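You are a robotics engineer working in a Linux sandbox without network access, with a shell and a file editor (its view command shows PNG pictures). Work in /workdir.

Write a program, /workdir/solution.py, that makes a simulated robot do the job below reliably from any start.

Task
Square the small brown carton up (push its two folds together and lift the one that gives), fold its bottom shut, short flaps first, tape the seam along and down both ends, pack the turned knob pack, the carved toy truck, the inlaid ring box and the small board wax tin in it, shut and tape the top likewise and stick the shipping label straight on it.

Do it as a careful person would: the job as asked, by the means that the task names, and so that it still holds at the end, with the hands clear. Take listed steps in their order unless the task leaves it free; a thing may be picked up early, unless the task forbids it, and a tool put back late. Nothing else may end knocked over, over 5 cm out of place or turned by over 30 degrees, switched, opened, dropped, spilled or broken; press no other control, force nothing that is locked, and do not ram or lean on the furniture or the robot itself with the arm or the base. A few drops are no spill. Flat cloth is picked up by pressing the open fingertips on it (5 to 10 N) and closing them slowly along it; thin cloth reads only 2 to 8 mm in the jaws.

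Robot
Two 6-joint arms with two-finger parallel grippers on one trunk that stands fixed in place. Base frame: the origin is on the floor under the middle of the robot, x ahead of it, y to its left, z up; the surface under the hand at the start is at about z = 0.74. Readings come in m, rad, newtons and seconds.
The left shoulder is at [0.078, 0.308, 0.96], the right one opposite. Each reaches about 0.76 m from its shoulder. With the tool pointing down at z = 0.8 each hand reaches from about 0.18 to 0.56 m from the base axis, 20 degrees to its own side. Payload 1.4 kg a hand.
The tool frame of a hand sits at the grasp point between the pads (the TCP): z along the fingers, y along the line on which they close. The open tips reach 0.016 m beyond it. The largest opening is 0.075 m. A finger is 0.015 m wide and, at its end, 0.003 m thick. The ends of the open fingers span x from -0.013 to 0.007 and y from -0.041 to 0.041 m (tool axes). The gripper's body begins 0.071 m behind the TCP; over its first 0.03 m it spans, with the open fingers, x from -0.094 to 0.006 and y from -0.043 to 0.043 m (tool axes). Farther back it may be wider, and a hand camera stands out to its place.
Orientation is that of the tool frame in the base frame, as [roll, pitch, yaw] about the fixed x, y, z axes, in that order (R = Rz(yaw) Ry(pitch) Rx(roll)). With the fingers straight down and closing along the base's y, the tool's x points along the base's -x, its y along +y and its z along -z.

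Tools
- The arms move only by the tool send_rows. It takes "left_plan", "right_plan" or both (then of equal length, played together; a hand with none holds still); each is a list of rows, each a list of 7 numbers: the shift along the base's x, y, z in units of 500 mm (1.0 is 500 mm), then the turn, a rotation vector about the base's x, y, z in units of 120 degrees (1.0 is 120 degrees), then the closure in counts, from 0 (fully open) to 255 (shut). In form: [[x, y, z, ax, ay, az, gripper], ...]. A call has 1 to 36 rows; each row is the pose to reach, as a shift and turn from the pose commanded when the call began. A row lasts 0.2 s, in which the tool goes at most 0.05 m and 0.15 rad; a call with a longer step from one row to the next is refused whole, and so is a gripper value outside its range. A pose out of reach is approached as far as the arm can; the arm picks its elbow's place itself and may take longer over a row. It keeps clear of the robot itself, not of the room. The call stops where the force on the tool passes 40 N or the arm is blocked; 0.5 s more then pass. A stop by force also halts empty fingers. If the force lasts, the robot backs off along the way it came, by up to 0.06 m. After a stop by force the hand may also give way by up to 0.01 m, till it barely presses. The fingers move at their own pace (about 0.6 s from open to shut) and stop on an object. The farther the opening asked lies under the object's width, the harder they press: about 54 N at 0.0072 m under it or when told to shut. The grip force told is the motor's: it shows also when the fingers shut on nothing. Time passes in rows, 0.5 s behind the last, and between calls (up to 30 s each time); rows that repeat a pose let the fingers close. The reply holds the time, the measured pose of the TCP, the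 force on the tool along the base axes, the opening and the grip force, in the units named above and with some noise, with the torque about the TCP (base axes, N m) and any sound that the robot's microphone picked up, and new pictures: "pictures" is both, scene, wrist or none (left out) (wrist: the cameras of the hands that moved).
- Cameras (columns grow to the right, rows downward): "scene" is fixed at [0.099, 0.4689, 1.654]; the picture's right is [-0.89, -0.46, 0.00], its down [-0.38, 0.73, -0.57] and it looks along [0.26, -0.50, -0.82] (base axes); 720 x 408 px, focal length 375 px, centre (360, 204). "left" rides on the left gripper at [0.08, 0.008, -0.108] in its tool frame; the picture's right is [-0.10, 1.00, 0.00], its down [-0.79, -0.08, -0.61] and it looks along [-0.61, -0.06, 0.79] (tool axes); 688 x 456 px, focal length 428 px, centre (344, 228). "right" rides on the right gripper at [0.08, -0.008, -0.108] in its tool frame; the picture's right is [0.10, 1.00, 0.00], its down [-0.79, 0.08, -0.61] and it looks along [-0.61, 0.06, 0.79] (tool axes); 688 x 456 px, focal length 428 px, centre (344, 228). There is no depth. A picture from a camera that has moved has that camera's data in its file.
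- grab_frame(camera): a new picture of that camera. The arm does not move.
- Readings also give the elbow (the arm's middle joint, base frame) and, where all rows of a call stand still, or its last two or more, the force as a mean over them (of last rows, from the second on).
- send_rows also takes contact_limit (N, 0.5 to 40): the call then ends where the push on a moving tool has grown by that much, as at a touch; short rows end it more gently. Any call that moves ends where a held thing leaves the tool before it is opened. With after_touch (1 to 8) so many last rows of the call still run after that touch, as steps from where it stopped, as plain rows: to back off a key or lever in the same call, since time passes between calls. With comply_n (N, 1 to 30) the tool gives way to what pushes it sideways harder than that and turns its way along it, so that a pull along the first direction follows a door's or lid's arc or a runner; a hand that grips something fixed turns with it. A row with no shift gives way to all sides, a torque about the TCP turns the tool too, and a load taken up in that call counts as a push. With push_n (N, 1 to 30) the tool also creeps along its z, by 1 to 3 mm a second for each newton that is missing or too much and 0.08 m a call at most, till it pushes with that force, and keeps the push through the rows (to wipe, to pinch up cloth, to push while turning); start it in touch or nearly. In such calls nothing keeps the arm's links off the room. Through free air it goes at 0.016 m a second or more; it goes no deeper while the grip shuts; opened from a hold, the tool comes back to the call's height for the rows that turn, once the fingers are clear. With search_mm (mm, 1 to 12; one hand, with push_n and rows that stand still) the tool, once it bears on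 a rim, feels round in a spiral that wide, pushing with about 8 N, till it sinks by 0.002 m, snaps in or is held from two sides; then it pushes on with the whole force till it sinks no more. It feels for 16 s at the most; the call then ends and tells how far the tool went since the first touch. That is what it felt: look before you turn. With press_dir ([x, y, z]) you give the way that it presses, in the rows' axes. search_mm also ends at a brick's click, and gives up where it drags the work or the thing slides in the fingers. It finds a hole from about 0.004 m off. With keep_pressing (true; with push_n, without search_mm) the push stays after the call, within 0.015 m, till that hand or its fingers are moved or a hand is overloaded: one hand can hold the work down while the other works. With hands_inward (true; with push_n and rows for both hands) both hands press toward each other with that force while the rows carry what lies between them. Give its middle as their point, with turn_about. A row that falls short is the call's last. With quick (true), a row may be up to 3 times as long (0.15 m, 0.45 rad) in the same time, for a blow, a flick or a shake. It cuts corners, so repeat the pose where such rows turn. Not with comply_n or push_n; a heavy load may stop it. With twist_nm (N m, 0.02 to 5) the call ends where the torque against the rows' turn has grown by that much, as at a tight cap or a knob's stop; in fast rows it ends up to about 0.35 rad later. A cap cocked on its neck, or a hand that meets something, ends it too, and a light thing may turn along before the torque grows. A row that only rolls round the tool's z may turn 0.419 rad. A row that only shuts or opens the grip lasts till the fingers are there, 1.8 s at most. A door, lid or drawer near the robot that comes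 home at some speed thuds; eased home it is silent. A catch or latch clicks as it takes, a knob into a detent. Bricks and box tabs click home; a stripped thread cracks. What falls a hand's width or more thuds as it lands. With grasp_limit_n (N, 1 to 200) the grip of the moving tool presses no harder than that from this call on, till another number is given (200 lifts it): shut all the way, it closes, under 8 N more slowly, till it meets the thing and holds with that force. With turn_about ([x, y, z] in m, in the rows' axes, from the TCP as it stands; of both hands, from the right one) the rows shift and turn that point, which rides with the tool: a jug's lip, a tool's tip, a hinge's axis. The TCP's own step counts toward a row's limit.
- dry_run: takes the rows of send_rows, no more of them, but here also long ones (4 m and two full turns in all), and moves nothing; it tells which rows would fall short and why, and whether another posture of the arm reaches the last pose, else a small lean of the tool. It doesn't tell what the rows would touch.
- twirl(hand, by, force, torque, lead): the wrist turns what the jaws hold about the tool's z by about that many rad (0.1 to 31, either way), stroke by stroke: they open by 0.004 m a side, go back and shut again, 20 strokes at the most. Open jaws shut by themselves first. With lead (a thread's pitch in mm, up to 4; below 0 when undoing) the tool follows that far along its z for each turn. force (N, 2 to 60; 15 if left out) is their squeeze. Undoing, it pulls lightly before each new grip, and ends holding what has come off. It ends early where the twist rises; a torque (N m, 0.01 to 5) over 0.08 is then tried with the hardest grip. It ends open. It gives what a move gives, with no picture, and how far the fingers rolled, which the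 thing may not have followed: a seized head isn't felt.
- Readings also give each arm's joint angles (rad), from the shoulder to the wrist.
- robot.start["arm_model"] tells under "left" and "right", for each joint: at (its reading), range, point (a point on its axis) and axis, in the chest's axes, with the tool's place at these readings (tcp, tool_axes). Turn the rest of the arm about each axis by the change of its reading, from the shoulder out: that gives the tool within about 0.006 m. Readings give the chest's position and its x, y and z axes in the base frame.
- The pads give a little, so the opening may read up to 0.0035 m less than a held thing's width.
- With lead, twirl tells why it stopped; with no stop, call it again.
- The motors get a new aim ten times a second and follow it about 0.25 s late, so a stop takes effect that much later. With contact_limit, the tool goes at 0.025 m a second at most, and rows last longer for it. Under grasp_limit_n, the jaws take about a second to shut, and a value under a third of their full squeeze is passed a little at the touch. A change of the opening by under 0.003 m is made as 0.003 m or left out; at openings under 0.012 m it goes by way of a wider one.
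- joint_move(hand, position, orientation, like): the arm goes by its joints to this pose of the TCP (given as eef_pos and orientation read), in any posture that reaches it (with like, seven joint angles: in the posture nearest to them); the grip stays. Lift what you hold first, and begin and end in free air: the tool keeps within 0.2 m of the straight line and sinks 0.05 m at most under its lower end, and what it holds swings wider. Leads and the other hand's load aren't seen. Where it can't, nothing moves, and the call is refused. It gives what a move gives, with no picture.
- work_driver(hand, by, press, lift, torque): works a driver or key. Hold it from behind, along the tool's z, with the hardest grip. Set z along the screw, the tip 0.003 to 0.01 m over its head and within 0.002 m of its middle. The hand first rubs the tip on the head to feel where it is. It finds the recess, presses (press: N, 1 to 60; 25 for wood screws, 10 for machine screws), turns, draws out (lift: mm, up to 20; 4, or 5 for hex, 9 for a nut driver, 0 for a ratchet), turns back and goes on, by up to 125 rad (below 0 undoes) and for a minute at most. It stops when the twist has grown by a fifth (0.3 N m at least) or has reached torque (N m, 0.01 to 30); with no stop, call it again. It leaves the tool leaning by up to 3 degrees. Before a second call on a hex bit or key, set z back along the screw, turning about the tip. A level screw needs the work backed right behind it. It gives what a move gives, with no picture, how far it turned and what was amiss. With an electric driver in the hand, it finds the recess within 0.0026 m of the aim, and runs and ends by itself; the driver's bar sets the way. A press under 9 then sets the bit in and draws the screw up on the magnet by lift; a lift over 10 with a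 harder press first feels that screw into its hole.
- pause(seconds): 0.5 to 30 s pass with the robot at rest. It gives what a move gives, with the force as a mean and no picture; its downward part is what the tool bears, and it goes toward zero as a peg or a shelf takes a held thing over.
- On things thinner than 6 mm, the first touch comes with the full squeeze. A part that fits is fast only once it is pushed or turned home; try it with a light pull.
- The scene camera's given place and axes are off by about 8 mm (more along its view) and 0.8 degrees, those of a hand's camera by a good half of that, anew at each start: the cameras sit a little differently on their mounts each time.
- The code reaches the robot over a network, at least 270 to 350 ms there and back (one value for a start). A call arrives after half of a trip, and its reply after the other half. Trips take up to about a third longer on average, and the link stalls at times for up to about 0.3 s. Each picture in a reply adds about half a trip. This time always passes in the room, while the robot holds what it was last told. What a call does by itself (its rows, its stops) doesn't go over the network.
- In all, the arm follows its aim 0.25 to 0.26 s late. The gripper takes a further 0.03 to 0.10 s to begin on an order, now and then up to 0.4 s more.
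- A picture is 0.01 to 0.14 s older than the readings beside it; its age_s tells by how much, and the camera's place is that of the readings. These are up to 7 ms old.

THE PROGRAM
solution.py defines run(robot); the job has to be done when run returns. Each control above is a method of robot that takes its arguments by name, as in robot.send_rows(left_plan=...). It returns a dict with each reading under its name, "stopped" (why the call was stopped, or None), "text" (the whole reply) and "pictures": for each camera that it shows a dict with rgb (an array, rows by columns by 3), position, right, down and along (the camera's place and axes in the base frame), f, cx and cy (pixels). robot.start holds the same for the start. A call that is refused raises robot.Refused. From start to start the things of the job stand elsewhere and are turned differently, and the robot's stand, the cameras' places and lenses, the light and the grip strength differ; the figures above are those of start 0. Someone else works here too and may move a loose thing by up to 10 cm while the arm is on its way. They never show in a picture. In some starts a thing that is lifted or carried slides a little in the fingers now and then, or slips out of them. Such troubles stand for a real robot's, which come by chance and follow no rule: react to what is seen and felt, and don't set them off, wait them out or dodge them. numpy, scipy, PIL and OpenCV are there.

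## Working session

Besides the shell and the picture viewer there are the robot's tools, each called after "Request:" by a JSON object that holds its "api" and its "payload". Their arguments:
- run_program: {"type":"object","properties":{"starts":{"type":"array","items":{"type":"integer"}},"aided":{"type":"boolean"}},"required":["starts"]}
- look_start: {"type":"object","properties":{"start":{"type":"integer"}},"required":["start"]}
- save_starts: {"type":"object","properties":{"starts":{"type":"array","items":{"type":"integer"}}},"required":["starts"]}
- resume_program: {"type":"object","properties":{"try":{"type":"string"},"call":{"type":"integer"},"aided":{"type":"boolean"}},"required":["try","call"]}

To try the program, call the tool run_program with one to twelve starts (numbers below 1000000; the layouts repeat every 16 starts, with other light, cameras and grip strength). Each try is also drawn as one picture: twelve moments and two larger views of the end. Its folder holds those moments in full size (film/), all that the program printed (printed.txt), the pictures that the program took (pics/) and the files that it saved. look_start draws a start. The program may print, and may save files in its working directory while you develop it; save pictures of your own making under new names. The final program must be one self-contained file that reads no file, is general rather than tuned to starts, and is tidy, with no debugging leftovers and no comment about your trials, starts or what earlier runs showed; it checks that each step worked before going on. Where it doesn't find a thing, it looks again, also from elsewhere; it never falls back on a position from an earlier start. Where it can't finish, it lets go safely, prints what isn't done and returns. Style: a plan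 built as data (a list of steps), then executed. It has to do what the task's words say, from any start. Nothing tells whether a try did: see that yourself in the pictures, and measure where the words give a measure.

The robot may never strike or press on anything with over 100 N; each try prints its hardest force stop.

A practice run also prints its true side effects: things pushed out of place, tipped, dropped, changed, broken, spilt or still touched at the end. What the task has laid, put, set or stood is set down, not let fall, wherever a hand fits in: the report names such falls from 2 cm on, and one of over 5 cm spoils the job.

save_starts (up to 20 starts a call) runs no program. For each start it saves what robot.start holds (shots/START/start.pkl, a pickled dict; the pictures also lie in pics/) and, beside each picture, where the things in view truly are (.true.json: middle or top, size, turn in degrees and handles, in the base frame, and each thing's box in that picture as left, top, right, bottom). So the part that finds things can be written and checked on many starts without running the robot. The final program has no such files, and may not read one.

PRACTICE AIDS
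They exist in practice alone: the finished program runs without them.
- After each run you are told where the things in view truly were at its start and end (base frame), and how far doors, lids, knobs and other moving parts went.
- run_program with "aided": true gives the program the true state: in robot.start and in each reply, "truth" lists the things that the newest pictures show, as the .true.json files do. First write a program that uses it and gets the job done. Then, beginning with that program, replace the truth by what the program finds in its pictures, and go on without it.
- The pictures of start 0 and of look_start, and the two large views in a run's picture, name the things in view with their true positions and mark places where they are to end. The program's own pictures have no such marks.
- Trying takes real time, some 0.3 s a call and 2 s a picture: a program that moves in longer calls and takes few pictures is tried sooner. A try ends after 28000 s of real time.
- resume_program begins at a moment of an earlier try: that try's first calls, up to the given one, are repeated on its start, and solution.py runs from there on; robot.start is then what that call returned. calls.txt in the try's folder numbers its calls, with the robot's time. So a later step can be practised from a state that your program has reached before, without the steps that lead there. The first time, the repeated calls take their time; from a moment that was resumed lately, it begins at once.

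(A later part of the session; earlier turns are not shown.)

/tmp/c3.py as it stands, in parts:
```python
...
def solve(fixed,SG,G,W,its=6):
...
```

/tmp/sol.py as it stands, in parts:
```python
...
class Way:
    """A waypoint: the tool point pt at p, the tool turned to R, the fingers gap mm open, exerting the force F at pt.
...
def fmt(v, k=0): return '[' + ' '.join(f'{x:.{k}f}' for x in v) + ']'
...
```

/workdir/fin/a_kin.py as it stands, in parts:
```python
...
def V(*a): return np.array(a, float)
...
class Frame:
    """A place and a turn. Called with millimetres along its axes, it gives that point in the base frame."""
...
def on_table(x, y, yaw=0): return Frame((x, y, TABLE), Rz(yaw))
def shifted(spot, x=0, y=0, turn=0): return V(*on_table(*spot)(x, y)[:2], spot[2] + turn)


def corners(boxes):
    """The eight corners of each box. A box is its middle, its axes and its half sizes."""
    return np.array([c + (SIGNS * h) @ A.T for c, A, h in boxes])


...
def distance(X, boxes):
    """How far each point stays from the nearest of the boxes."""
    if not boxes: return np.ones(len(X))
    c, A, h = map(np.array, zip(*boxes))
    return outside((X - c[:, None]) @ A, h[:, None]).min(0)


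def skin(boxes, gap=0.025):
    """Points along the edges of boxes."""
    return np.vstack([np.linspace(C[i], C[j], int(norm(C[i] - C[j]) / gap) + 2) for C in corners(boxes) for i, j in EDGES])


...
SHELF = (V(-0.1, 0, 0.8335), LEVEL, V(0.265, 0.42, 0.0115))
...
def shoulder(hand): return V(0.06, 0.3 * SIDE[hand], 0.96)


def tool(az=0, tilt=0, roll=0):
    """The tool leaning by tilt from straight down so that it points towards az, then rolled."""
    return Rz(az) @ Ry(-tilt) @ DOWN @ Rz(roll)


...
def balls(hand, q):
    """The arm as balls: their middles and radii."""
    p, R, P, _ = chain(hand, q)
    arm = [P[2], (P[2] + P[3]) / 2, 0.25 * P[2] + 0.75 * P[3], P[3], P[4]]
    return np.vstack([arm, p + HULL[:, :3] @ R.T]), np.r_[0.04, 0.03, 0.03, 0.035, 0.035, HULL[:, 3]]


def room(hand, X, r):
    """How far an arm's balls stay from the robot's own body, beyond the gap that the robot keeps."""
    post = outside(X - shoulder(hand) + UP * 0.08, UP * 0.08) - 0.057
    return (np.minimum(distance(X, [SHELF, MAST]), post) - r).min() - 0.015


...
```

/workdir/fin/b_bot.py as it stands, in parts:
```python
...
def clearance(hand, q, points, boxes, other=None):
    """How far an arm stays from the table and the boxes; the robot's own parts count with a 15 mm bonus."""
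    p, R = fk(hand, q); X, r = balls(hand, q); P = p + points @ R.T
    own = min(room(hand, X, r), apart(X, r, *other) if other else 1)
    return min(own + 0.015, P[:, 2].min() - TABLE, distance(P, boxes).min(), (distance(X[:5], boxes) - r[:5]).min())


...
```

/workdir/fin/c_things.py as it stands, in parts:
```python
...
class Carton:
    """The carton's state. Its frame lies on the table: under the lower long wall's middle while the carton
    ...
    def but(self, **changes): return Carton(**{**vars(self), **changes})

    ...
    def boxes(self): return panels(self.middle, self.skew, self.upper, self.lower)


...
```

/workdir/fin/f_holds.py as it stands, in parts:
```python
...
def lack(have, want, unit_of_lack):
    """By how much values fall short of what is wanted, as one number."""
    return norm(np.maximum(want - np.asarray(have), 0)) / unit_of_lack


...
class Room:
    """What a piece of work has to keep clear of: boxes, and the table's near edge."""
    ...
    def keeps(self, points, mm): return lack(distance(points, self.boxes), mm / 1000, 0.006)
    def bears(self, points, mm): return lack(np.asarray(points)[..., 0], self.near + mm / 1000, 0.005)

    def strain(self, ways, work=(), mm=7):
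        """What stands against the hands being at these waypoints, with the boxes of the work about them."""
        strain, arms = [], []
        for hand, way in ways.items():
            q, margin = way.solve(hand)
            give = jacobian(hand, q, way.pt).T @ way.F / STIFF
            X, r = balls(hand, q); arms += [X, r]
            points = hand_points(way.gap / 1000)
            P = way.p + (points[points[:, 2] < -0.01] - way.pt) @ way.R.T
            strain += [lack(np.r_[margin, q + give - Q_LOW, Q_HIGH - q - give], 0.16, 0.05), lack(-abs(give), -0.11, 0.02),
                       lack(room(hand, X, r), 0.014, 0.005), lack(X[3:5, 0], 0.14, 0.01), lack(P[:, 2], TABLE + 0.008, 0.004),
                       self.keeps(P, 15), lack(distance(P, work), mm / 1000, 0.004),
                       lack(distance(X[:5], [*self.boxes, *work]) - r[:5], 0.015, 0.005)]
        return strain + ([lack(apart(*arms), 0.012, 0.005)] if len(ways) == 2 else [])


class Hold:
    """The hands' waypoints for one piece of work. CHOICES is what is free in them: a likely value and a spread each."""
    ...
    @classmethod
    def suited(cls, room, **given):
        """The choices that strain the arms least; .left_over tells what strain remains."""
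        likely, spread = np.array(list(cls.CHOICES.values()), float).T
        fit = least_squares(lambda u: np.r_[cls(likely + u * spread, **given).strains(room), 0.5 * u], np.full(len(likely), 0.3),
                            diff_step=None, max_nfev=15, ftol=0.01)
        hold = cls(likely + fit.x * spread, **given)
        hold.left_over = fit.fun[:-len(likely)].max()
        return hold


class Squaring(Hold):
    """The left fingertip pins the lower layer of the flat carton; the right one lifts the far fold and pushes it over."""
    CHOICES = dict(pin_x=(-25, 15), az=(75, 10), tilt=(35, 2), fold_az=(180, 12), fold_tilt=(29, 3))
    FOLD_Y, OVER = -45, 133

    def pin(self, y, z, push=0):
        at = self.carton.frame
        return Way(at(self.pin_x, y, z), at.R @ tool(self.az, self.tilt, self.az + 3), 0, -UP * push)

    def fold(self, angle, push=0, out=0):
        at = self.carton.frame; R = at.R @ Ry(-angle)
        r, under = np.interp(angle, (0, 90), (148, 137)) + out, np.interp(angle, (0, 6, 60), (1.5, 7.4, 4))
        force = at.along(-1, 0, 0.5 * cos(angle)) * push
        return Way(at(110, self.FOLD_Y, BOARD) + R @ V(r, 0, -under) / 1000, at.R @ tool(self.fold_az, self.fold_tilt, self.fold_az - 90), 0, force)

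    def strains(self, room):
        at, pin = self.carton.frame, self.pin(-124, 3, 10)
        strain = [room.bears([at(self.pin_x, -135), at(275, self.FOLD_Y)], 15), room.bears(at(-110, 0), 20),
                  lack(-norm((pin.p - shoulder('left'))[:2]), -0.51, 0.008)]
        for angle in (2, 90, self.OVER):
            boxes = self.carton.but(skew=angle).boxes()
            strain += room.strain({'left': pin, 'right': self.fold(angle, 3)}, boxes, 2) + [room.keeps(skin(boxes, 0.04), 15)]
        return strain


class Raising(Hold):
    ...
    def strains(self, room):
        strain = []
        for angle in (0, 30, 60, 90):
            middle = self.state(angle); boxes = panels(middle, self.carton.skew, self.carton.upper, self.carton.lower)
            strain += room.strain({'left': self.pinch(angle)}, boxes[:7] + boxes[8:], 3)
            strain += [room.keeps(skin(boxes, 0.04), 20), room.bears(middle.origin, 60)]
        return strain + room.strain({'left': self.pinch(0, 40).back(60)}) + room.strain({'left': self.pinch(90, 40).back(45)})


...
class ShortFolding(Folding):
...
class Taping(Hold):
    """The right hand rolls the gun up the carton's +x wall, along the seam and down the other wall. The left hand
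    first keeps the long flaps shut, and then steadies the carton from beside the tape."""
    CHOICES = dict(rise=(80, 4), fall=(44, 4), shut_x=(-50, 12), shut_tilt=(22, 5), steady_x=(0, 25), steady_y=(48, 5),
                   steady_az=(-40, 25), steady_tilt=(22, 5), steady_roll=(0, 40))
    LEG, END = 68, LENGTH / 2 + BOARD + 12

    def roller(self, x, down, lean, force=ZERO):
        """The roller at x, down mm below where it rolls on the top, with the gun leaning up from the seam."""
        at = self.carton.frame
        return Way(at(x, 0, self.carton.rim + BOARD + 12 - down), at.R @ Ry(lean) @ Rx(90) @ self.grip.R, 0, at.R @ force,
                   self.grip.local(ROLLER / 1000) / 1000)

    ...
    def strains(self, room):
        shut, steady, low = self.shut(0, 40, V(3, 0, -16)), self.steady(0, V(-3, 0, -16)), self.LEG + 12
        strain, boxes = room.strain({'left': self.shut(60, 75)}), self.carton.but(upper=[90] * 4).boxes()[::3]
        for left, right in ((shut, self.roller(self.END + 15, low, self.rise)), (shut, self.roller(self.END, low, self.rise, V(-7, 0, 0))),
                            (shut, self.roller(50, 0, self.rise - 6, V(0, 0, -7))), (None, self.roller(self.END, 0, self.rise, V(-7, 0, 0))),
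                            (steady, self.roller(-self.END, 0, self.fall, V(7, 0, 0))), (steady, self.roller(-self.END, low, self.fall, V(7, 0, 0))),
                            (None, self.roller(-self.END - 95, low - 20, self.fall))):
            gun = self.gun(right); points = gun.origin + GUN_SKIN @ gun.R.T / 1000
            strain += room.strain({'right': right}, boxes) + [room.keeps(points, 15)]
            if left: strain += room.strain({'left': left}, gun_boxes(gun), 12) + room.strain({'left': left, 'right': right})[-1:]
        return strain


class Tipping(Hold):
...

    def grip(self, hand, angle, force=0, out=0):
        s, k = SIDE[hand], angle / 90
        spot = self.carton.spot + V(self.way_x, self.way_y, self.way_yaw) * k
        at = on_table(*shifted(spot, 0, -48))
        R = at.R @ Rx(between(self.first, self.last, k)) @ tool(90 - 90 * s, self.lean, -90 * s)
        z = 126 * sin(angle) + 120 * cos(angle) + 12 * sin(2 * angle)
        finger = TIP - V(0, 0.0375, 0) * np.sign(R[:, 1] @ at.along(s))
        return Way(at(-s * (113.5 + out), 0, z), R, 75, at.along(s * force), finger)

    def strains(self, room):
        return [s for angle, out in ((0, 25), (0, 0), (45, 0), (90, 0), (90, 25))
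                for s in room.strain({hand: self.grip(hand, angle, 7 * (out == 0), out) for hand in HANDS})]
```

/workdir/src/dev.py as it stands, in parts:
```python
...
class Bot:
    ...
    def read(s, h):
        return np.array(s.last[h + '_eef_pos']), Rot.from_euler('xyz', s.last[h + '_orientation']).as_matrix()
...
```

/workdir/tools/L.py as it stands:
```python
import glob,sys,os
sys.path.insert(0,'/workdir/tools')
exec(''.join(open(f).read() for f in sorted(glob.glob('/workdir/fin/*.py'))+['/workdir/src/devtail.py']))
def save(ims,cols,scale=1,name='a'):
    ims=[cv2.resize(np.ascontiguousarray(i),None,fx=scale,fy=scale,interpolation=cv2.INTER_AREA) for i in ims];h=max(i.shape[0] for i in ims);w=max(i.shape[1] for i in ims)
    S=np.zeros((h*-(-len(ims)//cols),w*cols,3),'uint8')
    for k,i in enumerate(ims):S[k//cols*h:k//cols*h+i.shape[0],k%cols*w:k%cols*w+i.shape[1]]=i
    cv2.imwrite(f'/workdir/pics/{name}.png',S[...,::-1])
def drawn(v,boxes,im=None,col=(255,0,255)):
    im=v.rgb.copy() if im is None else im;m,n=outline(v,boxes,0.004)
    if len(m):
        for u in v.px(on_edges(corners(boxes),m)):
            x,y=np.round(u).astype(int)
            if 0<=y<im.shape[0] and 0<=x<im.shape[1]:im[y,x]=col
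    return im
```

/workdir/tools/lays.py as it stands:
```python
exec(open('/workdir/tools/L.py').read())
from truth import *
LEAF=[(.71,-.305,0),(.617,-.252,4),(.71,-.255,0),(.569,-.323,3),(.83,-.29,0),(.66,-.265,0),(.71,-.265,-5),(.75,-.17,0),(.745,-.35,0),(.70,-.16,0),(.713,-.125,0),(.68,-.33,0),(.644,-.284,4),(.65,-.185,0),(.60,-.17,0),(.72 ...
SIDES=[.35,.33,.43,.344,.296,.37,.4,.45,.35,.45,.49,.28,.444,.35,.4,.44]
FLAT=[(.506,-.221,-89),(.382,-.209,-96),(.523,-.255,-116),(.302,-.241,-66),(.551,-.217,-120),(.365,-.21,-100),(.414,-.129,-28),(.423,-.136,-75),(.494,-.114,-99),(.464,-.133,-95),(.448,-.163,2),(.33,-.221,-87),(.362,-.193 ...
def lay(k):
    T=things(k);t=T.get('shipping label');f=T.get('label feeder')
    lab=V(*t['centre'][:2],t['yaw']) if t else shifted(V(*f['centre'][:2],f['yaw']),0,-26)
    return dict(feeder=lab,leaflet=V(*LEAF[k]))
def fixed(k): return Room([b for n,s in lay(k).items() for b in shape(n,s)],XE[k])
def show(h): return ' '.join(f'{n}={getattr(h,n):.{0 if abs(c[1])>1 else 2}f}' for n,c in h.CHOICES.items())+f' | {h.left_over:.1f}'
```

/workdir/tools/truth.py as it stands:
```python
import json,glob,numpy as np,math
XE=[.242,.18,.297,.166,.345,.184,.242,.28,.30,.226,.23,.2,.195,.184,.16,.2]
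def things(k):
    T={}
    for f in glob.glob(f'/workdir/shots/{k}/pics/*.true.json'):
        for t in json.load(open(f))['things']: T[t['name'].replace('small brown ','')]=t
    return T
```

```bash
cd /workdir; cat >> tools/lays.py <<'E'
def why(h,room_,th=0.4):
    S=Room.strain;log=[]
    def st(self,ways,work=(),mm=7):
        r=S(self,ways,work,mm);K=['limit','give','self','behind','table','fixed','work','arm'];names=[h_[0]+':'+k for h_ in ways for k in K]+['apart']
        o=[f'{n}={v:.1f}'+(fmt(np.degrees(ways['left' if n[0]=='l' else 'right'].solve('left' if n[0]=='l' else 'right')[0])) if 'limit' in n or 'give' in n else '') for n,v in zip(names,r) if v>th];log.append(o);return r
    Room.strain=st;r=h.strains(room_);Room.strain=S
    print('   ',[(i,*o) for i,o in enumerate(log) if o],'max %.1f'%max(r))
E
cat > /tmp/h2.py <<'E'
exec(open('/workdir/tools/lays.py').read())
room_=fixed(9)
why(Squaring(carton=Carton((.44,-.12,-88))),room_)
for C in ((.40,-.15,-35),(.42,-.15,-50),(.42,-.1,-20)):
  print(C)
  why(ShortFolding(carton=Carton(C,False,90)),room_)
  for p in (-25,0):
    for low in (0,90):
        why(Taping(carton=Carton(C,False,90,lower=[low]*4),grip=Frame((-.055,-.018,.025),tool(180,p))),room_)
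E
python3 /tmp/h2.py
```

```text
    [] max 3.6
(0.4, -0.15, -35)
    [(0, 'l:limit=4.9[61 37 53 89 102 116]', 'r:limit=10.2[6 51 29 98 78 -49]'), (1, 'l:limit=10.8[58 64 14 101 102 113]'), (2, 'l:limit=2.4[58 53 47 78 102 113]')] max 10.8
    [(0, 'l:limit=5.8[56 58 14 87 98 19]'), (2, 'l:limit=1.5[56 47 49 63 98 19]', 'l:give=0.5[56 47 49 63 98 19]'), (3, 'l:limit=1.5[56 47 49 63 98 19]', 'l:give=0.5[56 47 49 63 98 19]'), (4, 'r:give=4.6[-2 5 101 21 44 -40]'), (5, 'l:limit=1.5[56 47 49 63 98 19]', 'l:give=0.5[56 47 49 63 98 19]'), (6, 'l:limit=1.5[56 47 49 63 98 19]', 'l:give=0.5[56 47 49 63 98 19]', 'r:give=4.6[-2 5 101 21 44 -40]'), (8, 'l:limit=1.5[56 47 49 63 98 19]', 'l:give=0.5[56 47 49 63 98 19]'), (9, 'l:limit=1.5[56 47 49 63 98 19]', 'l:give=0.5[56 47 49 63 98 19]'), (10, 'r:give=4.6[-2 7 80 40 44 -40]'), (11, 'r:give=1.9[91 -23 125 16 141 -27]', 'r:behind=11.7'), (12, 'l:limit=6.5[47 66 14 81 80 -27]', 'l:give=1.4[47 66 14 81 80 -27]'), (13, 'l:limit=6.5[47 66 14 81 80 -27]', 'l:give=1.4[47 66 14 81 80 -27]', 'r:give=1.9[91 -23 125 16 141 -27]', 'r:behind=11.7'), (14, 'r:give=1.9[91 -20 142 -4 141 -27]', 'r:behind=11.7'), (15, 'l:limit=6.5[47 66 14 81 80 -27]', 'l:give=1.4[47 66 14 81 80 -27]'), (16, 'l:limit=6.5[47 66 14 81 80 -27]', 'l:give=1.4[47 66 14 81 80 -27]', 'r:give=1.9[91 -20 142 -4 141 -27]', 'r:behind=11.7'), (17, 'r:self=10.6', 'r:behind=21.7')] max 21.7
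    [(0, 'l:limit=0.9[56 47 53 60 98 19]'), (4, 'r:give=4.6[-2 7 115 5 44 -40]'), (6, 'r:give=4.6[-2 7 115 5 44 -40]'), (10, 'r:give=4.6[-2 5 100 23 44 -40]'), (11, 'r:give=1.9[91 -21 140 -2 141 -27]', 'r:behind=11.7'), (12, 'l:limit=2.6[47 60 42 59 80 -27]', 'l:give=1.6[47 60 42 59 80 -27]'), (13, 'l:limit=2.6[47 60 42 59 80 -27]', 'l:give=1.6[47 60 42 59 80 -27]', 'r:give=1.9[91 -21 140 -2 141 -27]', 'r:behind=11.7'), (14, 'r:give=1.9[91 -10 153 -26 141 -27]', 'r:behind=11.7'), (15, 'l:limit=2.6[47 60 42 59 80 -27]', 'l:give=1.6[47 60 42 59 80 -27]'), (16, 'l:limit=2.6[47 60 42 59 80 -27]', 'l:give=1.6[47 60 42 59 80 -27]', 'r:give=1.9[91 -10 153 -26 141 -27]', 'r:behind=11.7'), (17, 'r:self=10.6', 'r:behind=21.7')] max 21.7
    [(0, 'l:limit=5.8[56 58 14 87 98 19]'), (2, 'l:limit=1.5[56 47 49 63 98 19]', 'l:give=0.5[56 47 49 63 98 19]'), (3, 'l:limit=1.5[56 47 49 63 98 19]', 'l:give=0.5[56 47 49 63 98 19]'), (4, 'r:give=3.5[-8 6 126 -42 27 -10]'), (5, 'l:limit=1.5[56 47 49 63 98 19]', 'l:give=0.5[56 47 49 63 98 19]'), (6, 'l:limit=1.5[56 47 49 63 98 19]', 'l:give=0.5[56 47 49 63 98 19]', 'r:give=3.5[-8 6 126 -42 27 -10]'), (8, 'l:limit=1.5[56 47 49 63 98 19]', 'l:give=0.5[56 47 49 63 98 19]'), (9, 'l:limit=1.5[56 47 49 63 98 19]', 'l:give=0.5[56 47 49 63 98 19]'), (10, 'r:give=3.5[-8 0 112 -23 27 -10]'), (11, 'r:give=1.4[85 -38 151 -22 120 -46]', 'r:behind=9.5'), (12, 'l:limit=6.5[47 66 14 81 80 -27]', 'l:give=1.4[47 66 14 81 80 -27]'), (13, 'l:limit=6.5[47 66 14 81 80 -27]', 'l:give=1.4[47 66 14 81 80 -27]', 'r:give=1.4[85 -38 151 -22 120 -46]', 'r:behind=9.5'), (14, 'r:limit=0.5[85 -27 166 -49 120 -46]', 'r:give=1.4[85 -27 166 -49 120 -46]', 'r:behind=9.5'), (15, 'l:limit=6.5[47 66 14 81 80 -27]', 'l:give=1.4[47 66 14 81 80 -27]'), (16, 'l:limit=6.5[47 66 14 81 80 -27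]', 'l:give=1.4[47 66 14 81 80 -27]', 'r:limit=0.5[85 -27 166 -49 120 -46]', 'r:give=1.4[85 -27 166 -49 120 -46]', 'r:behind=9.5'), (17, 'r:self=6.7', 'r:behind=18.7')] max 18.7
    [(0, 'l:limit=0.9[56 47 53 60 98 19]'), (4, 'r:give=3.5[-8 17 133 -60 27 -10]'), (6, 'r:give=3.5[-8 17 133 -60 27 -10]'), (10, 'r:give=3.5[-8 5 124 -40 27 -10]'), (11, 'r:give=1.4[85 -29 165 -45 120 -46]', 'r:behind=9.5'), (12, 'l:limit=2.6[47 60 42 59 80 -27]', 'l:give=1.6[47 60 42 59 80 -27]'), (13, 'l:limit=2.6[47 60 42 59 80 -27]', 'l:give=1.6[47 60 42 59 80 -27]', 'r:give=1.4[85 -29 165 -45 120 -46]', 'r:behind=9.5'), (14, 'r:limit=5.8[85 5 174 -90 120 -46]', 'r:give=1.4[85 5 174 -90 120 -46]', 'r:self=2.8', 'r:behind=9.5'), (15, 'l:limit=2.6[47 60 42 59 80 -27]', 'l:give=1.6[47 60 42 59 80 -27]'), (16, 'l:limit=2.6[47 60 42 59 80 -27]', 'l:give=1.6[47 60 42 59 80 -27]', 'r:limit=5.8[85 5 174 -90 120 -46]', 'r:give=1.4[85 5 174 -90 120 -46]', 'r:self=2.8', 'r:behind=9.5'), (17, 'r:self=6.7', 'r:behind=18.7')] max 18.7
(0.42, -0.15, -50)
    [(0, 'l:limit=1.1[54 34 59 82 101 94]', 'r:limit=5.5[3 43 44 88 79 -37]'), (1, 'l:limit=8.9[53 63 14 97 101 93]'), (2, 'l:limit=1.3[54 51 50 73 101 93]')] max 8.9
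    [(0, 'l:limit=6.0[52 59 14 86 91 1]'), (2, 'l:limit=2.1[52 49 45 64 91 1]', 'l:give=0.6[52 49 45 64 91 1]'), (3, 'l:limit=2.1[52 49 45 64 91 1]', 'l:give=0.6[52 49 45 64 91 1]'), (4, 'r:give=3.9[-2 -1 109 12 56 -29]'), (5, 'l:limit=2.1[52 49 45 64 91 1]', 'l:give=0.6[52 49 45 64 91 1]'), (6, 'l:limit=2.1[52 49 45 64 91 1]', 'l:give=0.6[52 49 45 64 91 1]', 'r:give=3.9[-2 -1 109 12 56 -29]'), (7, 'r:give=0.5[15 -14 104 25 74 -25]'), (8, 'l:limit=2.1[52 49 45 64 91 1]', 'l:give=0.6[52 49 45 64 91 1]'), (9, 'l:limit=2.1[52 49 45 64 91 1]', 'l:give=0.6[52 49 45 64 91 1]', 'r:give=0.5[15 -14 104 25 74 -25]', 'apart=0.5'), (10, 'r:give=3.9[-2 0 89 30 56 -29]'), (11, 'r:give=1.9[81 -2 108 15 146 -22]', 'r:behind=5.0'), (12, 'l:limit=10.3[44 67 14 83 75 -43]', 'l:give=1.1[44 67 14 83 75 -43]', 'l:arm=4.1'), (13, 'l:limit=10.3[44 67 14 83 75 -43]', 'l:give=1.1[44 67 14 83 75 -43]', 'r:give=1.9[81 -2 108 15 146 -22]', 'r:behind=5.0', 'apart=5.6'), (14, 'r:give=1.9[81 1 124 -3 146 -22]', 'r:behind=5.0'), (15, 'l:limit=10.3[44 67 14 83 75 -43]', 'l:give=1.1[44 67 14 83 75 -43]', 'l:arm=7.0'), (16, 'l:limit=10.3[44 67 14 83 75 -43]', 'l:give=1.1[44 67 14 83 75 -43]', 'r:give=1.9[81 1 124 -3 146 -22]', 'r:behind=5.0', 'apart=7.3'), (17, 'r:behind=12.7')] max 12.7
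    [(0, 'l:limit=1.5[52 49 49 60 91 1]'), (2, 'l:give=0.5[52 49 62 47 91 1]'), (3, 'l:give=0.5[52 49 62 47 91 1]'), (4, 'r:give=3.9[-2 2 123 -5 56 -29]'), (5, 'l:give=0.5[52 49 62 47 91 1]'), (6, 'l:give=0.5[52 49 62 47 91 1]', 'r:give=3.9[-2 2 123 -5 56 -29]'), (7, 'r:give=0.5[15 -16 122 9 74 -25]'), (8, 'l:give=0.5[52 49 62 47 91 1]'), (9, 'l:give=0.5[52 49 62 47 91 1]', 'r:give=0.5[15 -16 122 9 74 -25]', 'apart=0.5'), (10, 'r:give=3.9[-2 -2 108 14 56 -29]'), (11, 'r:give=1.9[81 0 122 -1 146 -22]', 'r:behind=5.0'), (12, 'l:limit=6.9[44 74 14 76 75 -43]', 'l:give=1.4[44 74 14 76 75 -43]', 'l:arm=6.0'), (13, 'l:limit=6.9[44 74 14 76 75 -43]', 'l:give=1.4[44 74 14 76 75 -43]', 'r:give=1.9[81 0 122 -1 146 -22]', 'r:behind=5.0', 'apart=7.9'), (14, 'r:give=1.9[81 10 133 -21 146 -22]', 'r:behind=5.0'), (15, 'l:limit=6.9[44 74 14 76 75 -43]', 'l:give=1.4[44 74 14 76 75 -43]', 'l:arm=6.5'), (16, 'l:limit=6.9[44 74 14 76 75 -43]', 'l:give=1.4[44 74 14 76 75 -43]', 'r:give=1.9[81 10 133 -21 146 -22]', 'r:behind=5.0', 'apart=5.7'), (17, 'r:behind=12.7')] max 12.7
    [(0, 'l:limit=6.0[52 59 14 86 91 1]'), (2, 'l:limit=2.1[52 49 45 64 91 1]', 'l:give=0.6[52 49 45 64 91 1]'), (3, 'l:limit=2.1[52 49 45 64 91 1]', 'l:give=0.6[52 49 45 64 91 1]'), (4, 'r:give=3.3[-8 -1 133 -42 42 -10]'), (5, 'l:limit=2.1[52 49 45 64 91 1]', 'l:give=0.6[52 49 45 64 91 1]'), (6, 'l:limit=2.1[52 49 45 64 91 1]', 'l:give=0.6[52 49 45 64 91 1]', 'r:give=3.3[-8 -1 133 -42 42 -10]'), (7, 'r:give=1.2[8 -22 131 -19 58 -16]'), (8, 'l:limit=2.1[52 49 45 64 91 1]', 'l:give=0.6[52 49 45 64 91 1]'), (9, 'l:limit=2.1[52 49 45 64 91 1]', 'l:give=0.6[52 49 45 64 91 1]', 'r:give=1.2[8 -22 131 -19 58 -16]'), (10, 'r:give=3.3[-8 -7 119 -22 42 -10]'), (11, 'r:give=1.4[78 -14 138 -34 128 -46]', 'r:behind=4.8'), (12, 'l:limit=10.3[44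 67 14 83 75 -43]', 'l:give=1.1[44 67 14 83 75 -43]', 'l:arm=4.1'), (13, 'l:limit=10.3[44 67 14 83 75 -43]', 'l:give=1.1[44 67 14 83 75 -43]', 'r:give=1.4[78 -14 138 -34 128 -46]', 'r:behind=4.8', 'apart=5.4'), (14, 'r:give=1.4[78 -2 149 -57 128 -46]', 'r:behind=4.8'), (15, 'l:limit=10.3[44 67 14 83 75 -43]', 'l:give=1.1[44 67 14 83 75 -43]', 'l:arm=7.0'), (16, 'l:limit=10.3[44 67 14 83 75 -43]', 'l:give=1.1[44 67 14 83 75 -43]', 'r:give=1.4[78 -2 149 -57 128 -46]', 'r:behind=4.8', 'apart=4.1'), (17, 'r:behind=12.1')] max 12.1
    [(0, 'l:limit=1.5[52 49 49 60 91 1]'), (2, 'l:give=0.5[52 49 62 47 91 1]'), (3, 'l:give=0.5[52 49 62 47 91 1]'), (4, 'r:give=3.3[-8 11 141 -62 42 -10]'), (5, 'l:give=0.5[52 49 62 47 91 1]'), (6, 'l:give=0.5[52 49 62 47 91 1]', 'r:give=3.3[-8 11 141 -62 42 -10]'), (7, 'r:give=1.2[8 -17 145 -38 58 -16]'), (8, 'l:give=0.5[52 49 62 47 91 1]'), (9, 'l:give=0.5[52 49 62 47 91 1]', 'r:give=1.2[8 -17 145 -38 58 -16]'), (10, 'r:give=3.3[-8 -2 132 -40 42 -10]'), (11, 'r:give=1.4[78 -4 148 -55 128 -46]', 'r:behind=4.8'), (12, 'l:limit=6.9[44 74 14 76 75 -43]', 'l:give=1.4[44 74 14 76 75 -43]', 'l:arm=6.0'), (13, 'l:limit=6.9[44 74 14 76 75 -43]', 'l:give=1.4[44 74 14 76 75 -43]', 'r:give=1.4[78 -4 148 -55 128 -46]', 'r:behind=4.8', 'apart=8.4'), (14, 'r:limit=1.0[78 17 154 -82 128 -46]', 'r:give=1.4[78 17 154 -82 128 -46]', 'r:behind=4.8'), (15, 'l:limit=6.9[44 74 14 76 75 -43]', 'l:give=1.4[44 74 14 76 75 -43]', 'l:arm=6.5'), (16, 'l:limit=6.9[44 74 14 76 75 -43]', 'l:give=1.4[44 74 14 76 75 -43]', 'r:limit=1.0[78 17 154 -82 128 -46]', 'r:give=1.4[78 17 154 -82 128 -46]', 'r:behind=4.8', 'apart=0.4'), (17, 'r:behind=12.1')] max 12.1
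(0.42, -0.1, -20)
    [(0, 'l:limit=11.2[60 36 56 90 102 130]', 'r:limit=14.2[15 62 14 104 78 -55]', 'apart=4.6'), (1, 'l:limit=11.5[54 58 23 100 102 124]', 'r:limit=3.6[20 46 47 86 78 -50]', 'apart=3.1'), (2, 'l:limit=7.9[55 48 55 77 102 125]', 'apart=1.3')] max 14.2
    [(0, 'l:limit=3.3[53 46 36 79 102 31]'), (4, 'r:give=5.0[6 20 82 30 39 -46]'), (6, 'r:give=5.0[6 20 82 30 39 -46]'), (10, 'r:give=5.0[6 24 57 51 39 -46]'), (11, 'r:give=1.8[88 -34 132 13 125 -37]', 'r:behind=10.5'), (12, 'l:limit=1.4[42 47 49 63 83 -16]', 'l:give=1.3[42 47 49 63 83 -16]'), (13, 'l:limit=1.4[42 47 49 63 83 -16]', 'l:give=1.3[42 47 49 63 83 -16]', 'r:give=1.8[88 -34 132 13 125 -37]', 'r:behind=10.5'), (14, 'r:give=1.8[88 -32 150 -7 125 -37]', 'r:behind=10.5'), (15, 'l:limit=1.4[42 47 49 63 83 -16]', 'l:give=1.3[42 47 49 63 83 -16]'), (16, 'l:limit=1.4[42 47 49 63 83 -16]', 'l:give=1.3[42 47 49 63 83 -16]', 'r:give=1.8[88 -32 150 -7 125 -37]', 'r:behind=10.5'), (17, 'r:self=10.9', 'r:behind=21.5')] max 21.5
    [(4, 'r:give=5.0[6 21 96 15 39 -46]'), (6, 'r:give=5.0[6 21 96 15 39 -46]'), (10, 'r:give=5.0[6 20 80 32 39 -46]'), (11, 'r:give=1.8[88 -33 148 -4 125 -37]', 'r:behind=10.5'), (12, 'l:give=1.4[42 47 65 47 83 -16]'), (13, 'l:give=1.4[42 47 65 47 83 -16]', 'r:give=1.8[88 -33 148 -4 125 -37]', 'r:behind=10.5'), (14, 'r:give=1.8[88 -21 163 -31 125 -37]', 'r:behind=10.5'), (15, 'l:give=1.4[42 47 65 47 83 -16]'), (16, 'l:give=1.4[42 47 65 47 83 -16]', 'r:give=1.8[88 -21 163 -31 125 -37]', 'r:behind=10.5'), (17, 'r:self=10.9', 'r:behind=21.5')] max 21.5
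    [(0, 'l:limit=3.3[53 46 36 79 102 31]'), (4, 'r:give=3.6[1 20 108 -38 21 -10]'), (6, 'r:give=3.6[1 20 108 -38 21 -10]'), (10, 'r:give=3.6[1 15 96 -21 21 -10]'), (11, 'r:give=1.4[75 -48 153 -15 95 -46]', 'r:behind=7.2'), (12, 'l:limit=1.4[42 47 49 63 83 -16]', 'l:give=1.3[42 47 49 63 83 -16]'), (13, 'l:limit=1.4[42 47 49 63 83 -16]', 'l:give=1.3[42 47 49 63 83 -16]', 'r:give=1.4[75 -48 153 -15 95 -46]', 'r:behind=7.2'), (14, 'r:limit=2.2[75 -40 170 -40 95 -46]', 'r:give=1.4[75 -40 170 -40 95 -46]', 'r:self=0.7', 'r:behind=7.2'), (15, 'l:limit=1.4[42 47 49 63 83 -16]', 'l:give=1.3[42 47 49 63 83 -16]'), (16, 'l:limit=1.4[42 47 49 63 83 -16]', 'l:give=1.3[42 47 49 63 83 -16]', 'r:limit=2.2[75 -40 170 -40 95 -46]', 'r:give=1.4[75 -40 170 -40 95 -46]', 'r:self=0.7', 'r:behind=7.2'), (17, 'r:self=0.9', 'r:behind=17.0')] max 17.0
    [(4, 'r:give=3.6[1 28 115 -53 21 -10]'), (6, 'r:give=3.6[1 28 115 -53 21 -10]'), (10, 'r:give=3.6[1 19 107 -36 21 -10]'), (11, 'r:limit=1.5[75 -42 169 -36 95 -46]', 'r:give=1.4[75 -42 169 -36 95 -46]', 'r:behind=7.2'), (12, 'l:give=1.4[42 47 65 47 83 -16]'), (13, 'l:give=1.4[42 47 65 47 83 -16]', 'r:limit=1.5[75 -42 169 -36 95 -46]', 'r:give=1.4[75 -42 169 -36 95 -46]', 'r:behind=7.2'), (14, 'r:limit=8.6[75 -0 181 -91 95 -46]', 'r:give=1.4[75 -0 181 -91 95 -46]', 'r:self=8.7', 'r:behind=7.2'), (15, 'l:give=1.4[42 47 65 47 83 -16]'), (16, 'l:give=1.4[42 47 65 47 83 -16]', 'r:limit=8.6[75 -0 181 -91 95 -46]', 'r:give=1.4[75 -0 181 -91 95 -46]', 'r:self=8.7', 'r:behind=7.2'), (17, 'r:limit=3.2[106 -6 172 -77 126 -46]', 'r:self=1.1', 'r:behind=17.0')] max 17.0
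```

```bash
cd /workdir; python3 - <<'E'
s=open('fin/f_holds.py').read()
s=s.replace("lack(-abs(give), -0.11, 0.02)","lack(-abs(give), -0.14, 0.02)").replace("lack(X[3:5, 0], 0.14, 0.01)","lack(X[3:5, 0], 0.1, 0.015)")
s=s.replace("V(-7, 0, 0)","V(-5.5, 0, 0)").replace("V(7, 0, 0)","V(5.5, 0, 0)").replace("V(0, 0, -7)","V(0, 0, -6)").replace("fall=(44, 4)","fall=(47, 2)").replace("self.roller(-self.END - 95, low - 20, self.fall)","self.roller(-self.END - 50, -10, self.fall + 10)")
s=s.replace("-0.51, 0.008","-0.52, 0.008")
s+='''

class Arrangement(Hold):
    """Where the carton lies to be squared, where it stands to be shut and taped, and where it is laid down."""
    PARTS = (Squaring, Raising, ShortFolding, LongFolding, Taping, ShortFolding, LongFolding, Taping, Tipping, Raising)
    CHOICES = dict(flat_x=(0.44, 0.04), flat_y=(-0.1, 0.04), flat_yaw=(-85, 12), x=(0.42, 0.04), y=(-0.12, 0.04), yaw=(-35, 12),
                   tip_x=(0.42, 0.04), tip_y=(-0.1, 0.04), tip_yaw=(-80, 12),
                   **{f'{k} {name}': choice for k, part in enumerate(PARTS) for name, choice in part.CHOICES.items()})

    def __init__(self, x=None, **given):
        super().__init__(x, **given)
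        self.flat, self.standing = V(self.flat_x, self.flat_y, self.flat_yaw), V(self.x, self.y, self.yaw)
        self.tipping = V(self.tip_x, self.tip_y, self.tip_yaw)

    def holds(self):
        shut, ends = V(90, 90, 90, 90), V(0, 85, 0, 85)
        inverted, upright = Carton(self.standing, False, 90), Carton(self.standing, False, 90, lower=shut)
        cartons = (Carton(self.flat), Carton(self.flat, skew=87), inverted, inverted.but(upper=ends), inverted, upright,
                   upright.but(upper=ends), upright, inverted.but(spot=self.tipping, upper=shut),
                   Carton(shifted(self.tipping, 0, -10), skew=90, lower=shut))
        for k, (part, carton) in enumerate(zip(self.PARTS, cartons)):
            x = [getattr(self, f'{k} {name}') for name in part.CHOICES]
            yield (k, *x, *carton.spot, *self.standing * (part is Raising)), part(x, carton=carton, goal=self.standing, grip=self.grip)

    def strains(self, room):
        for key, hold in self.holds():
            if key not in self.known: self.known[key] = hold.strains(room)
        return [s for key, _ in self.holds() for s in self.known[key]]
'''
s=s.replace("""        strain = []
        for angle, out in ((0, 20), (70, 0), (self.DEEP, 0)):""","""        boxes = self.carton.boxes()
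        strain = [room.bears(corners(boxes[::3]).mean(1), 10), room.keeps(skin(boxes[::3], 0.04), 20)]
        for angle, out in ((0, 20), (70, 0), (self.DEEP, 0)):""")
s=s.replace("""        return [s for angle, out in ((0, 25), (0, 0), (45, 0), (90, 0), (90, 25))
                for s in room""","""        walls = self.carton.boxes()[::3]
        return [room.bears(corners(walls).mean(1), 10), room.keeps(skin(walls, 0.04), 20)] + [s for angle, out in ((0, 25), (0, 0), (45, 0), (90, 0), (90, 25))
                for s in room""")
open('fin/f_holds.py','w').write(s)
s=open('tools/lays.py').read()
s=s[:s.index('def why')]+'''def why(h,room_,th=0.7):
    S=Room.strain;log={}
    def st(self,ways,work=(),mm=7):
        r=S(self,ways,work,mm);K=['lim','give','self','behind','table','fixed','work','arm'];names=[h_[0]+':'+k for h_ in ways for k in K]+['apart']
        for n,v in zip(names,r):
            if v>th: log[n]=max(log.get(n,0),v)
        return [0*v for v in r]
    Room.strain=st;r=max(h.strains(room_));Room.strain=S
    if r>th: log['other']=r
    return ' '.join(f'{n}={v:.1f}' for n,v in log.items())
'''
open('tools/lays.py','w').write(s)
E
cat > /tmp/h3.py <<'E'
exec(open('/workdir/tools/lays.py').read())
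for p in map(float,sys.argv[1].split(',')):
  for k in map(int,sys.argv[2].split(',')):
    r=fixed(k);t=time.time();a=Arrangement.suited(r,grip=Frame((-.055,-.018,.025),tool(180,p)),known={})
    print(k,p,*[fmt(s*[1000,1000,1]) for s in (a.flat,a.standing,a.tipping)],'%.0fs'%(time.time()-t),[f'{key[0]}{type(h).__name__[:3]} '+w for key,h in a.holds() for w in [why(h,r)] if w])
    if len(sys.argv)>3:
        for key,h in a.holds(): h.left_over=0;print('   ',type(h).__name__,show(h))
E
export OMP_NUM_THREADS=1; python3 /tmp/h3.py -15,0,12 9 & python3 /tmp/h3.py 0 3,4 ; wait
```

```text
Traceback (most recent call last):
  File "/tmp/h3.py", line 4, in <module>
    r=fixed(k);t=time.time();a=Arrangement.suited(r,grip=Frame((-.055,-.018,.025),tool(180,p)),known={})
                               ~~~~~~~~~~~~~~~~~~^^^^^^^^^^^^^^^^^^^^^^^^^^^^^^^^^^^^^^^^^^^^^^^^^^^^^^^
  File "<string>", line 884, in suited
  File "<string>", line 884, in <lambda>
  File "<string>", line 1061, in strains
  File "<string>", line 1034, in strains
TypeError: Frame.__call__() takes from 1 to 4 positional arguments but 5 were given
Traceback (most recent call last):
  File "/tmp/h3.py", line 4, in <module>
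    r=fixed(k);t=time.time();a=Arrangement.suited(r,grip=Frame((-.055,-.018,.025),tool(180,p)),known={})
                               ~~~~~~~~~~~~~~~~~~^^^^^^^^^^^^^^^^^^^^^^^^^^^^^^^^^^^^^^^^^^^^^^^^^^^^^^^
  File "<string>", line 884, in suited
  File "<string>", line 884, in <lambda>
  File "<string>", line 1061, in strains
  File "<string>", line 1034, in strains
TypeError: Frame.__call__() takes from 1 to 4 positional arguments but 5 were given
```

```bash
cd /workdir; sed -i 's/def grip(self, hand, angle/def squeeze(self, hand, angle/; s/self.grip(hand, angle/self.squeeze(hand, angle/; s/lack(room(hand, X, r)/lack(leeway(hand, X, r)/' fin/f_holds.py; sed -i 's/^def room(hand/def leeway(hand/' fin/a_kin.py; sed -i 's/min(room(hand, X, r)/min(leeway(hand, X, r)/' fin/b_bot.py; export OMP_NUM_THREADS=1; python3 /tmp/h3.py -15,0,12 9 2>&1 | tail -5 & python3 /tmp/h3.py 0 3,4 2>&1 | tail -5; wait
```

```text
3 0.0 [479 -45 -83] [383 -127 -43] [380 -75 -75] 11s ['0Squ r:lim=7.5 other=24.2', '1Rai other=20.3', '2Sho r:lim=0.8 l:lim=0.9', '4Tap r:behind=3.1 l:give=0.8 apart=1.0', '7Tap r:behind=3.1', '8Tip l:self=2.7 other=7.8', '9Rai l:behind=4.2 other=1.0']
4 0.0 [496 -97 -85] [441 -83 -39] [431 -91 -82] 10s ['2Sho l:work=1.4 r:work=1.7']
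9 -15.0 [426 -96 -74] [427 -88 -40] [430 -94 -83] 9s []
9 0.0 [426 -96 -74] [424 -83 -39] [426 -98 -83] 11s ['2Sho r:work=1.1']
9 12.0 [426 -95 -74] [463 -13 -39] [432 -81 -81] 10s ['2Sho r:work=1.3 apart=0.9', '4Tap l:arm=1.8', '7Tap r:lim=5.4']
```

```bash
cd /workdir; python3 - <<'E'
s=open('fin/f_holds.py').read()
s=s.replace("def suited(cls, room, **given):","def suited(cls, room, start=(), **given):")
s=s.replace("""        fit = least_squares(lambda u: np.r_[cls(likely + u * spread, **given).strains(room), 0.5 * u], np.full(len(likely), 0.3),
                            diff_step=None, max_nfev=15, ftol=0.01)""","""        first = (np.r_[start, likely[len(start):]] - likely) / spread + 0.3
        fit = least_squares(lambda u: np.r_[cls(likely + u * spread, **given).strains(room), 0.5 * u], first, max_nfev=25, ftol=0.005)""")
open('fin/f_holds.py','w').write(s)
s=open('/tmp/h3.py').read()
s=s.replace("Arrangement.suited(r,","Arrangement.suited(r,(.36,-.2,-75,.38,-.2,-35,.38,-.22,-80),")
open('/tmp/h3.py','w').write(s)
E
export OMP_NUM_THREADS=1; python3 /tmp/h3.py -12 0,1,2,3,4,5,6,7 2>&1 | tail -8 >/tmp/o1 & python3 /tmp/h3.py -12 8,9,10,11,12,13,14,15 2>&1 | tail -8 >/tmp/o2; wait; cat /tmp/o1 /tmp/o2
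```

```text
0 -12.0 [428 -149 -81] [428 -88 -39] [429 -104 -83] 16s []
1 -12.0 [380 -221 -76] [420 -139 -39] [415 -172 -90] 12s ['0Squ l:self=1.2 l:arm=2.0 l:work=1.5 other=3.7', '1Rai l:behind=1.0', '2Sho l:work=0.8 r:work=0.8', '4Tap l:work=1.1 r:behind=0.7']
2 -12.0 [449 -119 -79] [436 -85 -33] [424 -106 -84] 12s ['2Sho r:work=0.7', '5Sho r:work=0.8']
3 -12.0 [344 -131 -69] [408 -151 -43] [413 -209 -86] 10s ['0Squ l:lim=1.7 l:self=7.2 l:work=0.7 other=2.0', '1Rai l:behind=4.1 other=3.9', '2Sho l:work=1.0 r:work=0.8', '4Tap r:behind=1.1 l:work=0.9', '7Tap r:behind=1.0']
4 -12.0 [496 -115 -85] [442 -78 -38] [431 -121 -82] 17s ['2Sho l:work=0.8 r:work=0.9']
5 -12.0 [430 -183 -92] [431 -86 -39] [426 -138 -84] 18s ['2Sho l:work=0.9 r:work=1.1']
6 -12.0 [427 -194 -94] [426 -95 -40] [426 -120 -84] 15s []
7 -12.0 [450 -106 -79] [439 -102 -34] [433 -102 -83] 16s ['2Sho l:work=2.3 r:work=1.7']
8 -12.0 [452 -119 -80] [435 -96 -32] [423 -107 -84] 21s ['2Sho l:work=1.6 r:work=0.7', '5Sho r:work=0.7']
9 -12.0 [425 -117 -75] [435 -100 -35] [429 -108 -83] 14s ['2Sho l:work=1.8']
10 -12.0 [427 -116 -77] [426 -94 -40] [429 -103 -83] 14s []
11 -12.0 [403 -245 -102] [422 -121 -42] [414 -195 -84] 18s ['2Sho l:work=1.3']
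12 -12.0 [438 -171 -93] [431 -93 -39] [425 -150 -84] 13s ['2Sho apart=0.8 l:work=1.3 r:work=1.9']
13 -12.0 [427 -209 -97] [423 -127 -42] [425 -185 -85] 17s ['0Squ other=2.1']
14 -12.0 [438 -114 -86] [433 -71 -37] [426 -123 -84] 18s ['2Sho r:work=1.6']
15 -12.0 [435 -119 -86] [433 -72 -37] [426 -123 -84] 14s ['2Sho r:work=1.5']
```

```bash
cd /workdir; cat src/e33.py | head -12 | cut -c1-330; head -c 900 runs/060_start9/printed.txt; echo; head -c 700 runs/059_start9/printed.txt;  grep -h "az, tilt\|for g," runs/05[89]_start9/solution.py runs/060_start9/solution.py | cut -c1-250
```

```text
def make(robot): return Dev(robot, 9)
def main(b):
    W, F = b.W, b.F
    def fr(): b.frame((*b.T['carton']['centre'][:2], 0.74), b.T['carton']['yaw'])
    b.quiet = True; b.move(left=Way(V(0.3, 0.2, 0.95), tool(-30, 20), joints=True), right=Way(V(0.36, -0.42, 0.92), DOWN, 255, joints=True))
    for g, az, tilt, x, hz in ((0, -15, 35, -50, 6), (0, -15, 35, 0, 7), (255, -15, 35, -50, 4), (255, -30, 42, -20, 4), (0, -25, 38, -40, 6)):
        fr(); R = b.C @ tool(90 + az, tilt, 90 + az * 0.8); print('--', g, tilt, x, hz); b.quiet = True
        pt = TIP + V(0, 0.039 if g == 0 else 0, 0) * -np.sign(R[2, 1])
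        b.move(left=Way(W(x, -142, 30), R, g, pt=pt, joints=True), hold=1)
        b.move(left=Way(W(x, -142, 0), F=(0, 0, -3), pt=pt), step=0.012, hold=1); b.say(['left'], [pt]); z0 = b.left.pose(pt)[0][2] * 1000 - 740
        b.move(left=Way(W(x, -138, z0 + hz), pt=pt), hold=1); b.settle('left', tol=0.0007); b.quiet = False
        b.move(left=Way(W(x, -112, z0 + hz), pt=pt), step=0.006, hold=1)
-- 0 35 -50 6
#3 l [-56 -148 4] F[1 2 -6] lW=2 c[464 -133 742] -95 t0
#7 l [-51 -115 9] F[-0 0 -0] lW=2 c[476 -138 742] -99 t0
#8 l [-50 -117 6] F[-0 1 -7] lW=2 c[476 -138 742] -99 t0
   dz 1.3
-- 0 35 0 7
#11 l [-5 -148 5] F[1 3 -6] lW=2 c[476 -138 742] -99 t0
#15 l [-2 -115 12] F[0 0 0] lW=2 c[490 -144 742] -102 t0
#16 l [-1 -118 7] F[-0 1 -7] lW=2 c[490 -144 742] -102 t0
   dz 1.7
-- 255 35 -50 4
#19 l [-51 -147 4] F[1 3 -6] lW=2 c[490 -144 742] -102 t0
#23 l [-50 -113 9] F[0 1 -1] lW=2 c[504 -153 742] -106 t0
#24 l [-48 -115 6] F[-0 1 -7] lW=2 c[504 -153 742] -106 t0
   dz 1.8
-- 255 42 -20 4
  NOTE stopped in row 4 (left hand): the force on the tool passed its limit at 40 N (the readings are from after the stop); the commanded pose is now the measured one []
#27 l [-21 -142 12] F[0 0 0] lW=2 c[504 -153 742] -106 t0
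#31 l [-20 -114 16] F[-0 0 0] lW=2 c[517 -164 742] -110 t0
#32 l [-1
-- 48 90 1 70
#7 l [73 -137 20] F[-1 -1 -3] lW=2 c[466 -136 746] -95 t2
#8 l [74 -109 21] F[-1 -0 -2] r [171 -21 12] F[2 2 -14] lW=2 c[468 -136 746] -95 t2
#9 l [64 -85 22] F[-1 0 -1] r [172 -20 12] F[2 0 -14] lW=2 c[470 -137 746] -96 t2
-- 40 90 1 70
#12 l [70 -139 19] F[2 2 -5] lW=2 c[470 -137 746] -96 t2
#13 l [75 -115 20] F[1 2 -3] r [173 -19 12] F[2 2 -14] lW=2 c[472 -138 746] -96 t2
#14 l [64 -82 22] F[-1 0 0] r [173 -18 12] F[2 0 -14] lW=2 c[476 -139 746] -97 t2
-- 30 90 1 70
#17 l [67 -142 18] F[2 2 -6] bb=0 lW=2 c[475 -139 746] -97 t2
#18 l [75 -117 20] F[1 3 -4] r [174 -17 12] F[2 2 -14] lW=2 c[477 -139 746] -97 t2
#19 l [62 -79 21] F[-1 0 0] r [174 -17 12] F[2 0 -14] lW=2 c[480 -1    for g, az, tilt, x, hz in ((0, -15, 35, -50, 6), (0, -15, 35, 0, 7), (255, -15, 35, -50, 4), (255, -30, 42, -20, 4), (0, -25, 38, -40, 6)):
        fr(); R = b.C @ tool(90 + az, tilt, 90 + az * 0.8); print('--', g, tilt, x, hz); b.quiet = True
```

```bash
cd /workdir; cat > /tmp/h4.py <<'E'
exec(open('/workdir/tools/lays.py').read())
for spot,x,R in (((.466,-.136,-95),70,tool(90,40,90)),((.517,-.164,-110),-20,tool(60,42,66)),((.49,-.144,-102),-50,tool(75,35,78))):
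    at=on_table(*spot);w=Way(at(x,-140,0),at.R@R);q,m=w.solve('left');X,r=balls('left',q);print(fmt(w.p*1000),fmt(np.degrees(q)),'%.2f'%m,fmt((distance(X,[SHELF])-r)*1000), fmt(X[:5,2]*1000))
E
python3 /tmp/h4.py
```

```text
[320 -194 740] [75 78 40 46 127 -25] 0.02 [128 107 92 75 14 29 57 69 79 95 54 63 64 109 166] [1013 982 966 951 880]
[392 -97 740] [55 46 111 -19 94 -62] 0.98 [259 176 137 104 99 113 133 129 173 170 126 196 182 182 235] [1144 1043 992 942 887]
[363 -66 740] [61 45 108 -3 109 -49] 0.92 [263 181 140 101 70 82 105 109 135 144 96 139 133 153 207] [1148 1053 1006 958 894]
```

```bash
cd /workdir; python3 - <<'E'
s=open('fin/f_holds.py').read()
s=s.replace(""", room.bears(at(-110, 0), 20),
                  lack(-norm((pin.p - shoulder('left'))[:2]), -0.52, 0.008)]""",", room.bears(at(0, 0), 60)]")
s=s.replace("pin_x=(-25, 15), az=(75, 10), tilt=(35, 2)","pin_x=(-25, 18), az=(75, 10), tilt=(35, 3)")
open('fin/f_holds.py','w').write(s)
E
cat > /tmp/h5.py <<'E'
exec(open('/workdir/tools/lays.py').read())
class S2(Squaring):
    CHOICES=dict(cx=(.42,.08),cy=(-.15,.08),yaw=(-85,25),**Squaring.CHOICES)
    def __init__(s,x=None,**g): Hold.__init__(s,x,**g); s.carton=Carton((s.cx,s.cy,s.yaw))
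for k in (3,1,13):
  for over in (133,120):
    Squaring.OVER=over;r=fixed(k);hs=[S2.suited(r,(x,y,a)) for x in (.34,.42) for y in (-.15,-.27) for a in (-60,-90,-120)]
    hs.sort(key=lambda h:h.left_over)
    for h in hs[:2]: print(k,over,show(h),why(h,r))
E
OMP_NUM_THREADS=1 python3 /tmp/h5.py
```

```text
3 133 cx=0.41 cy=-0.27 yaw=-91 pin_x=-17 az=42 tilt=37 fold_az=191 fold_tilt=24 | 0.0 
3 133 cx=0.39 cy=-0.27 yaw=-123 pin_x=-27 az=72 tilt=34 fold_az=182 fold_tilt=29 | 0.0 
3 120 cx=0.42 cy=-0.24 yaw=-88 pin_x=-37 az=64 tilt=35 fold_az=179 fold_tilt=29 | 0.0 
3 120 cx=0.39 cy=-0.25 yaw=-118 pin_x=-34 az=68 tilt=34 fold_az=183 fold_tilt=29 | 0.0 
1 133 cx=0.43 cy=-0.23 yaw=-97 pin_x=-23 az=70 tilt=34 fold_az=183 fold_tilt=29 | 0.0 
1 133 cx=0.45 cy=-0.23 yaw=-94 pin_x=-24 az=75 tilt=35 fold_az=180 fold_tilt=29 | 0.0 
1 120 cx=0.44 cy=-0.20 yaw=-94 pin_x=-25 az=75 tilt=35 fold_az=180 fold_tilt=29 | 0.0 
1 120 cx=0.42 cy=-0.23 yaw=-101 pin_x=-28 az=71 tilt=34 fold_az=179 fold_tilt=29 | 0.0 
13 133 cx=0.42 cy=-0.22 yaw=-111 pin_x=-22 az=76 tilt=35 fold_az=183 fold_tilt=30 | 0.0 
13 133 cx=0.42 cy=-0.25 yaw=-88 pin_x=-37 az=54 tilt=33 fold_az=174 fold_tilt=28 | 0.0 
13 120 cx=0.43 cy=-0.20 yaw=-97 pin_x=-24 az=75 tilt=35 fold_az=181 fold_tilt=29 | 0.0 
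13 120 cx=0.45 cy=-0.20 yaw=-101 pin_x=-25 az=75 tilt=35 fold_az=180 fold_tilt=29 | 0.0 
```

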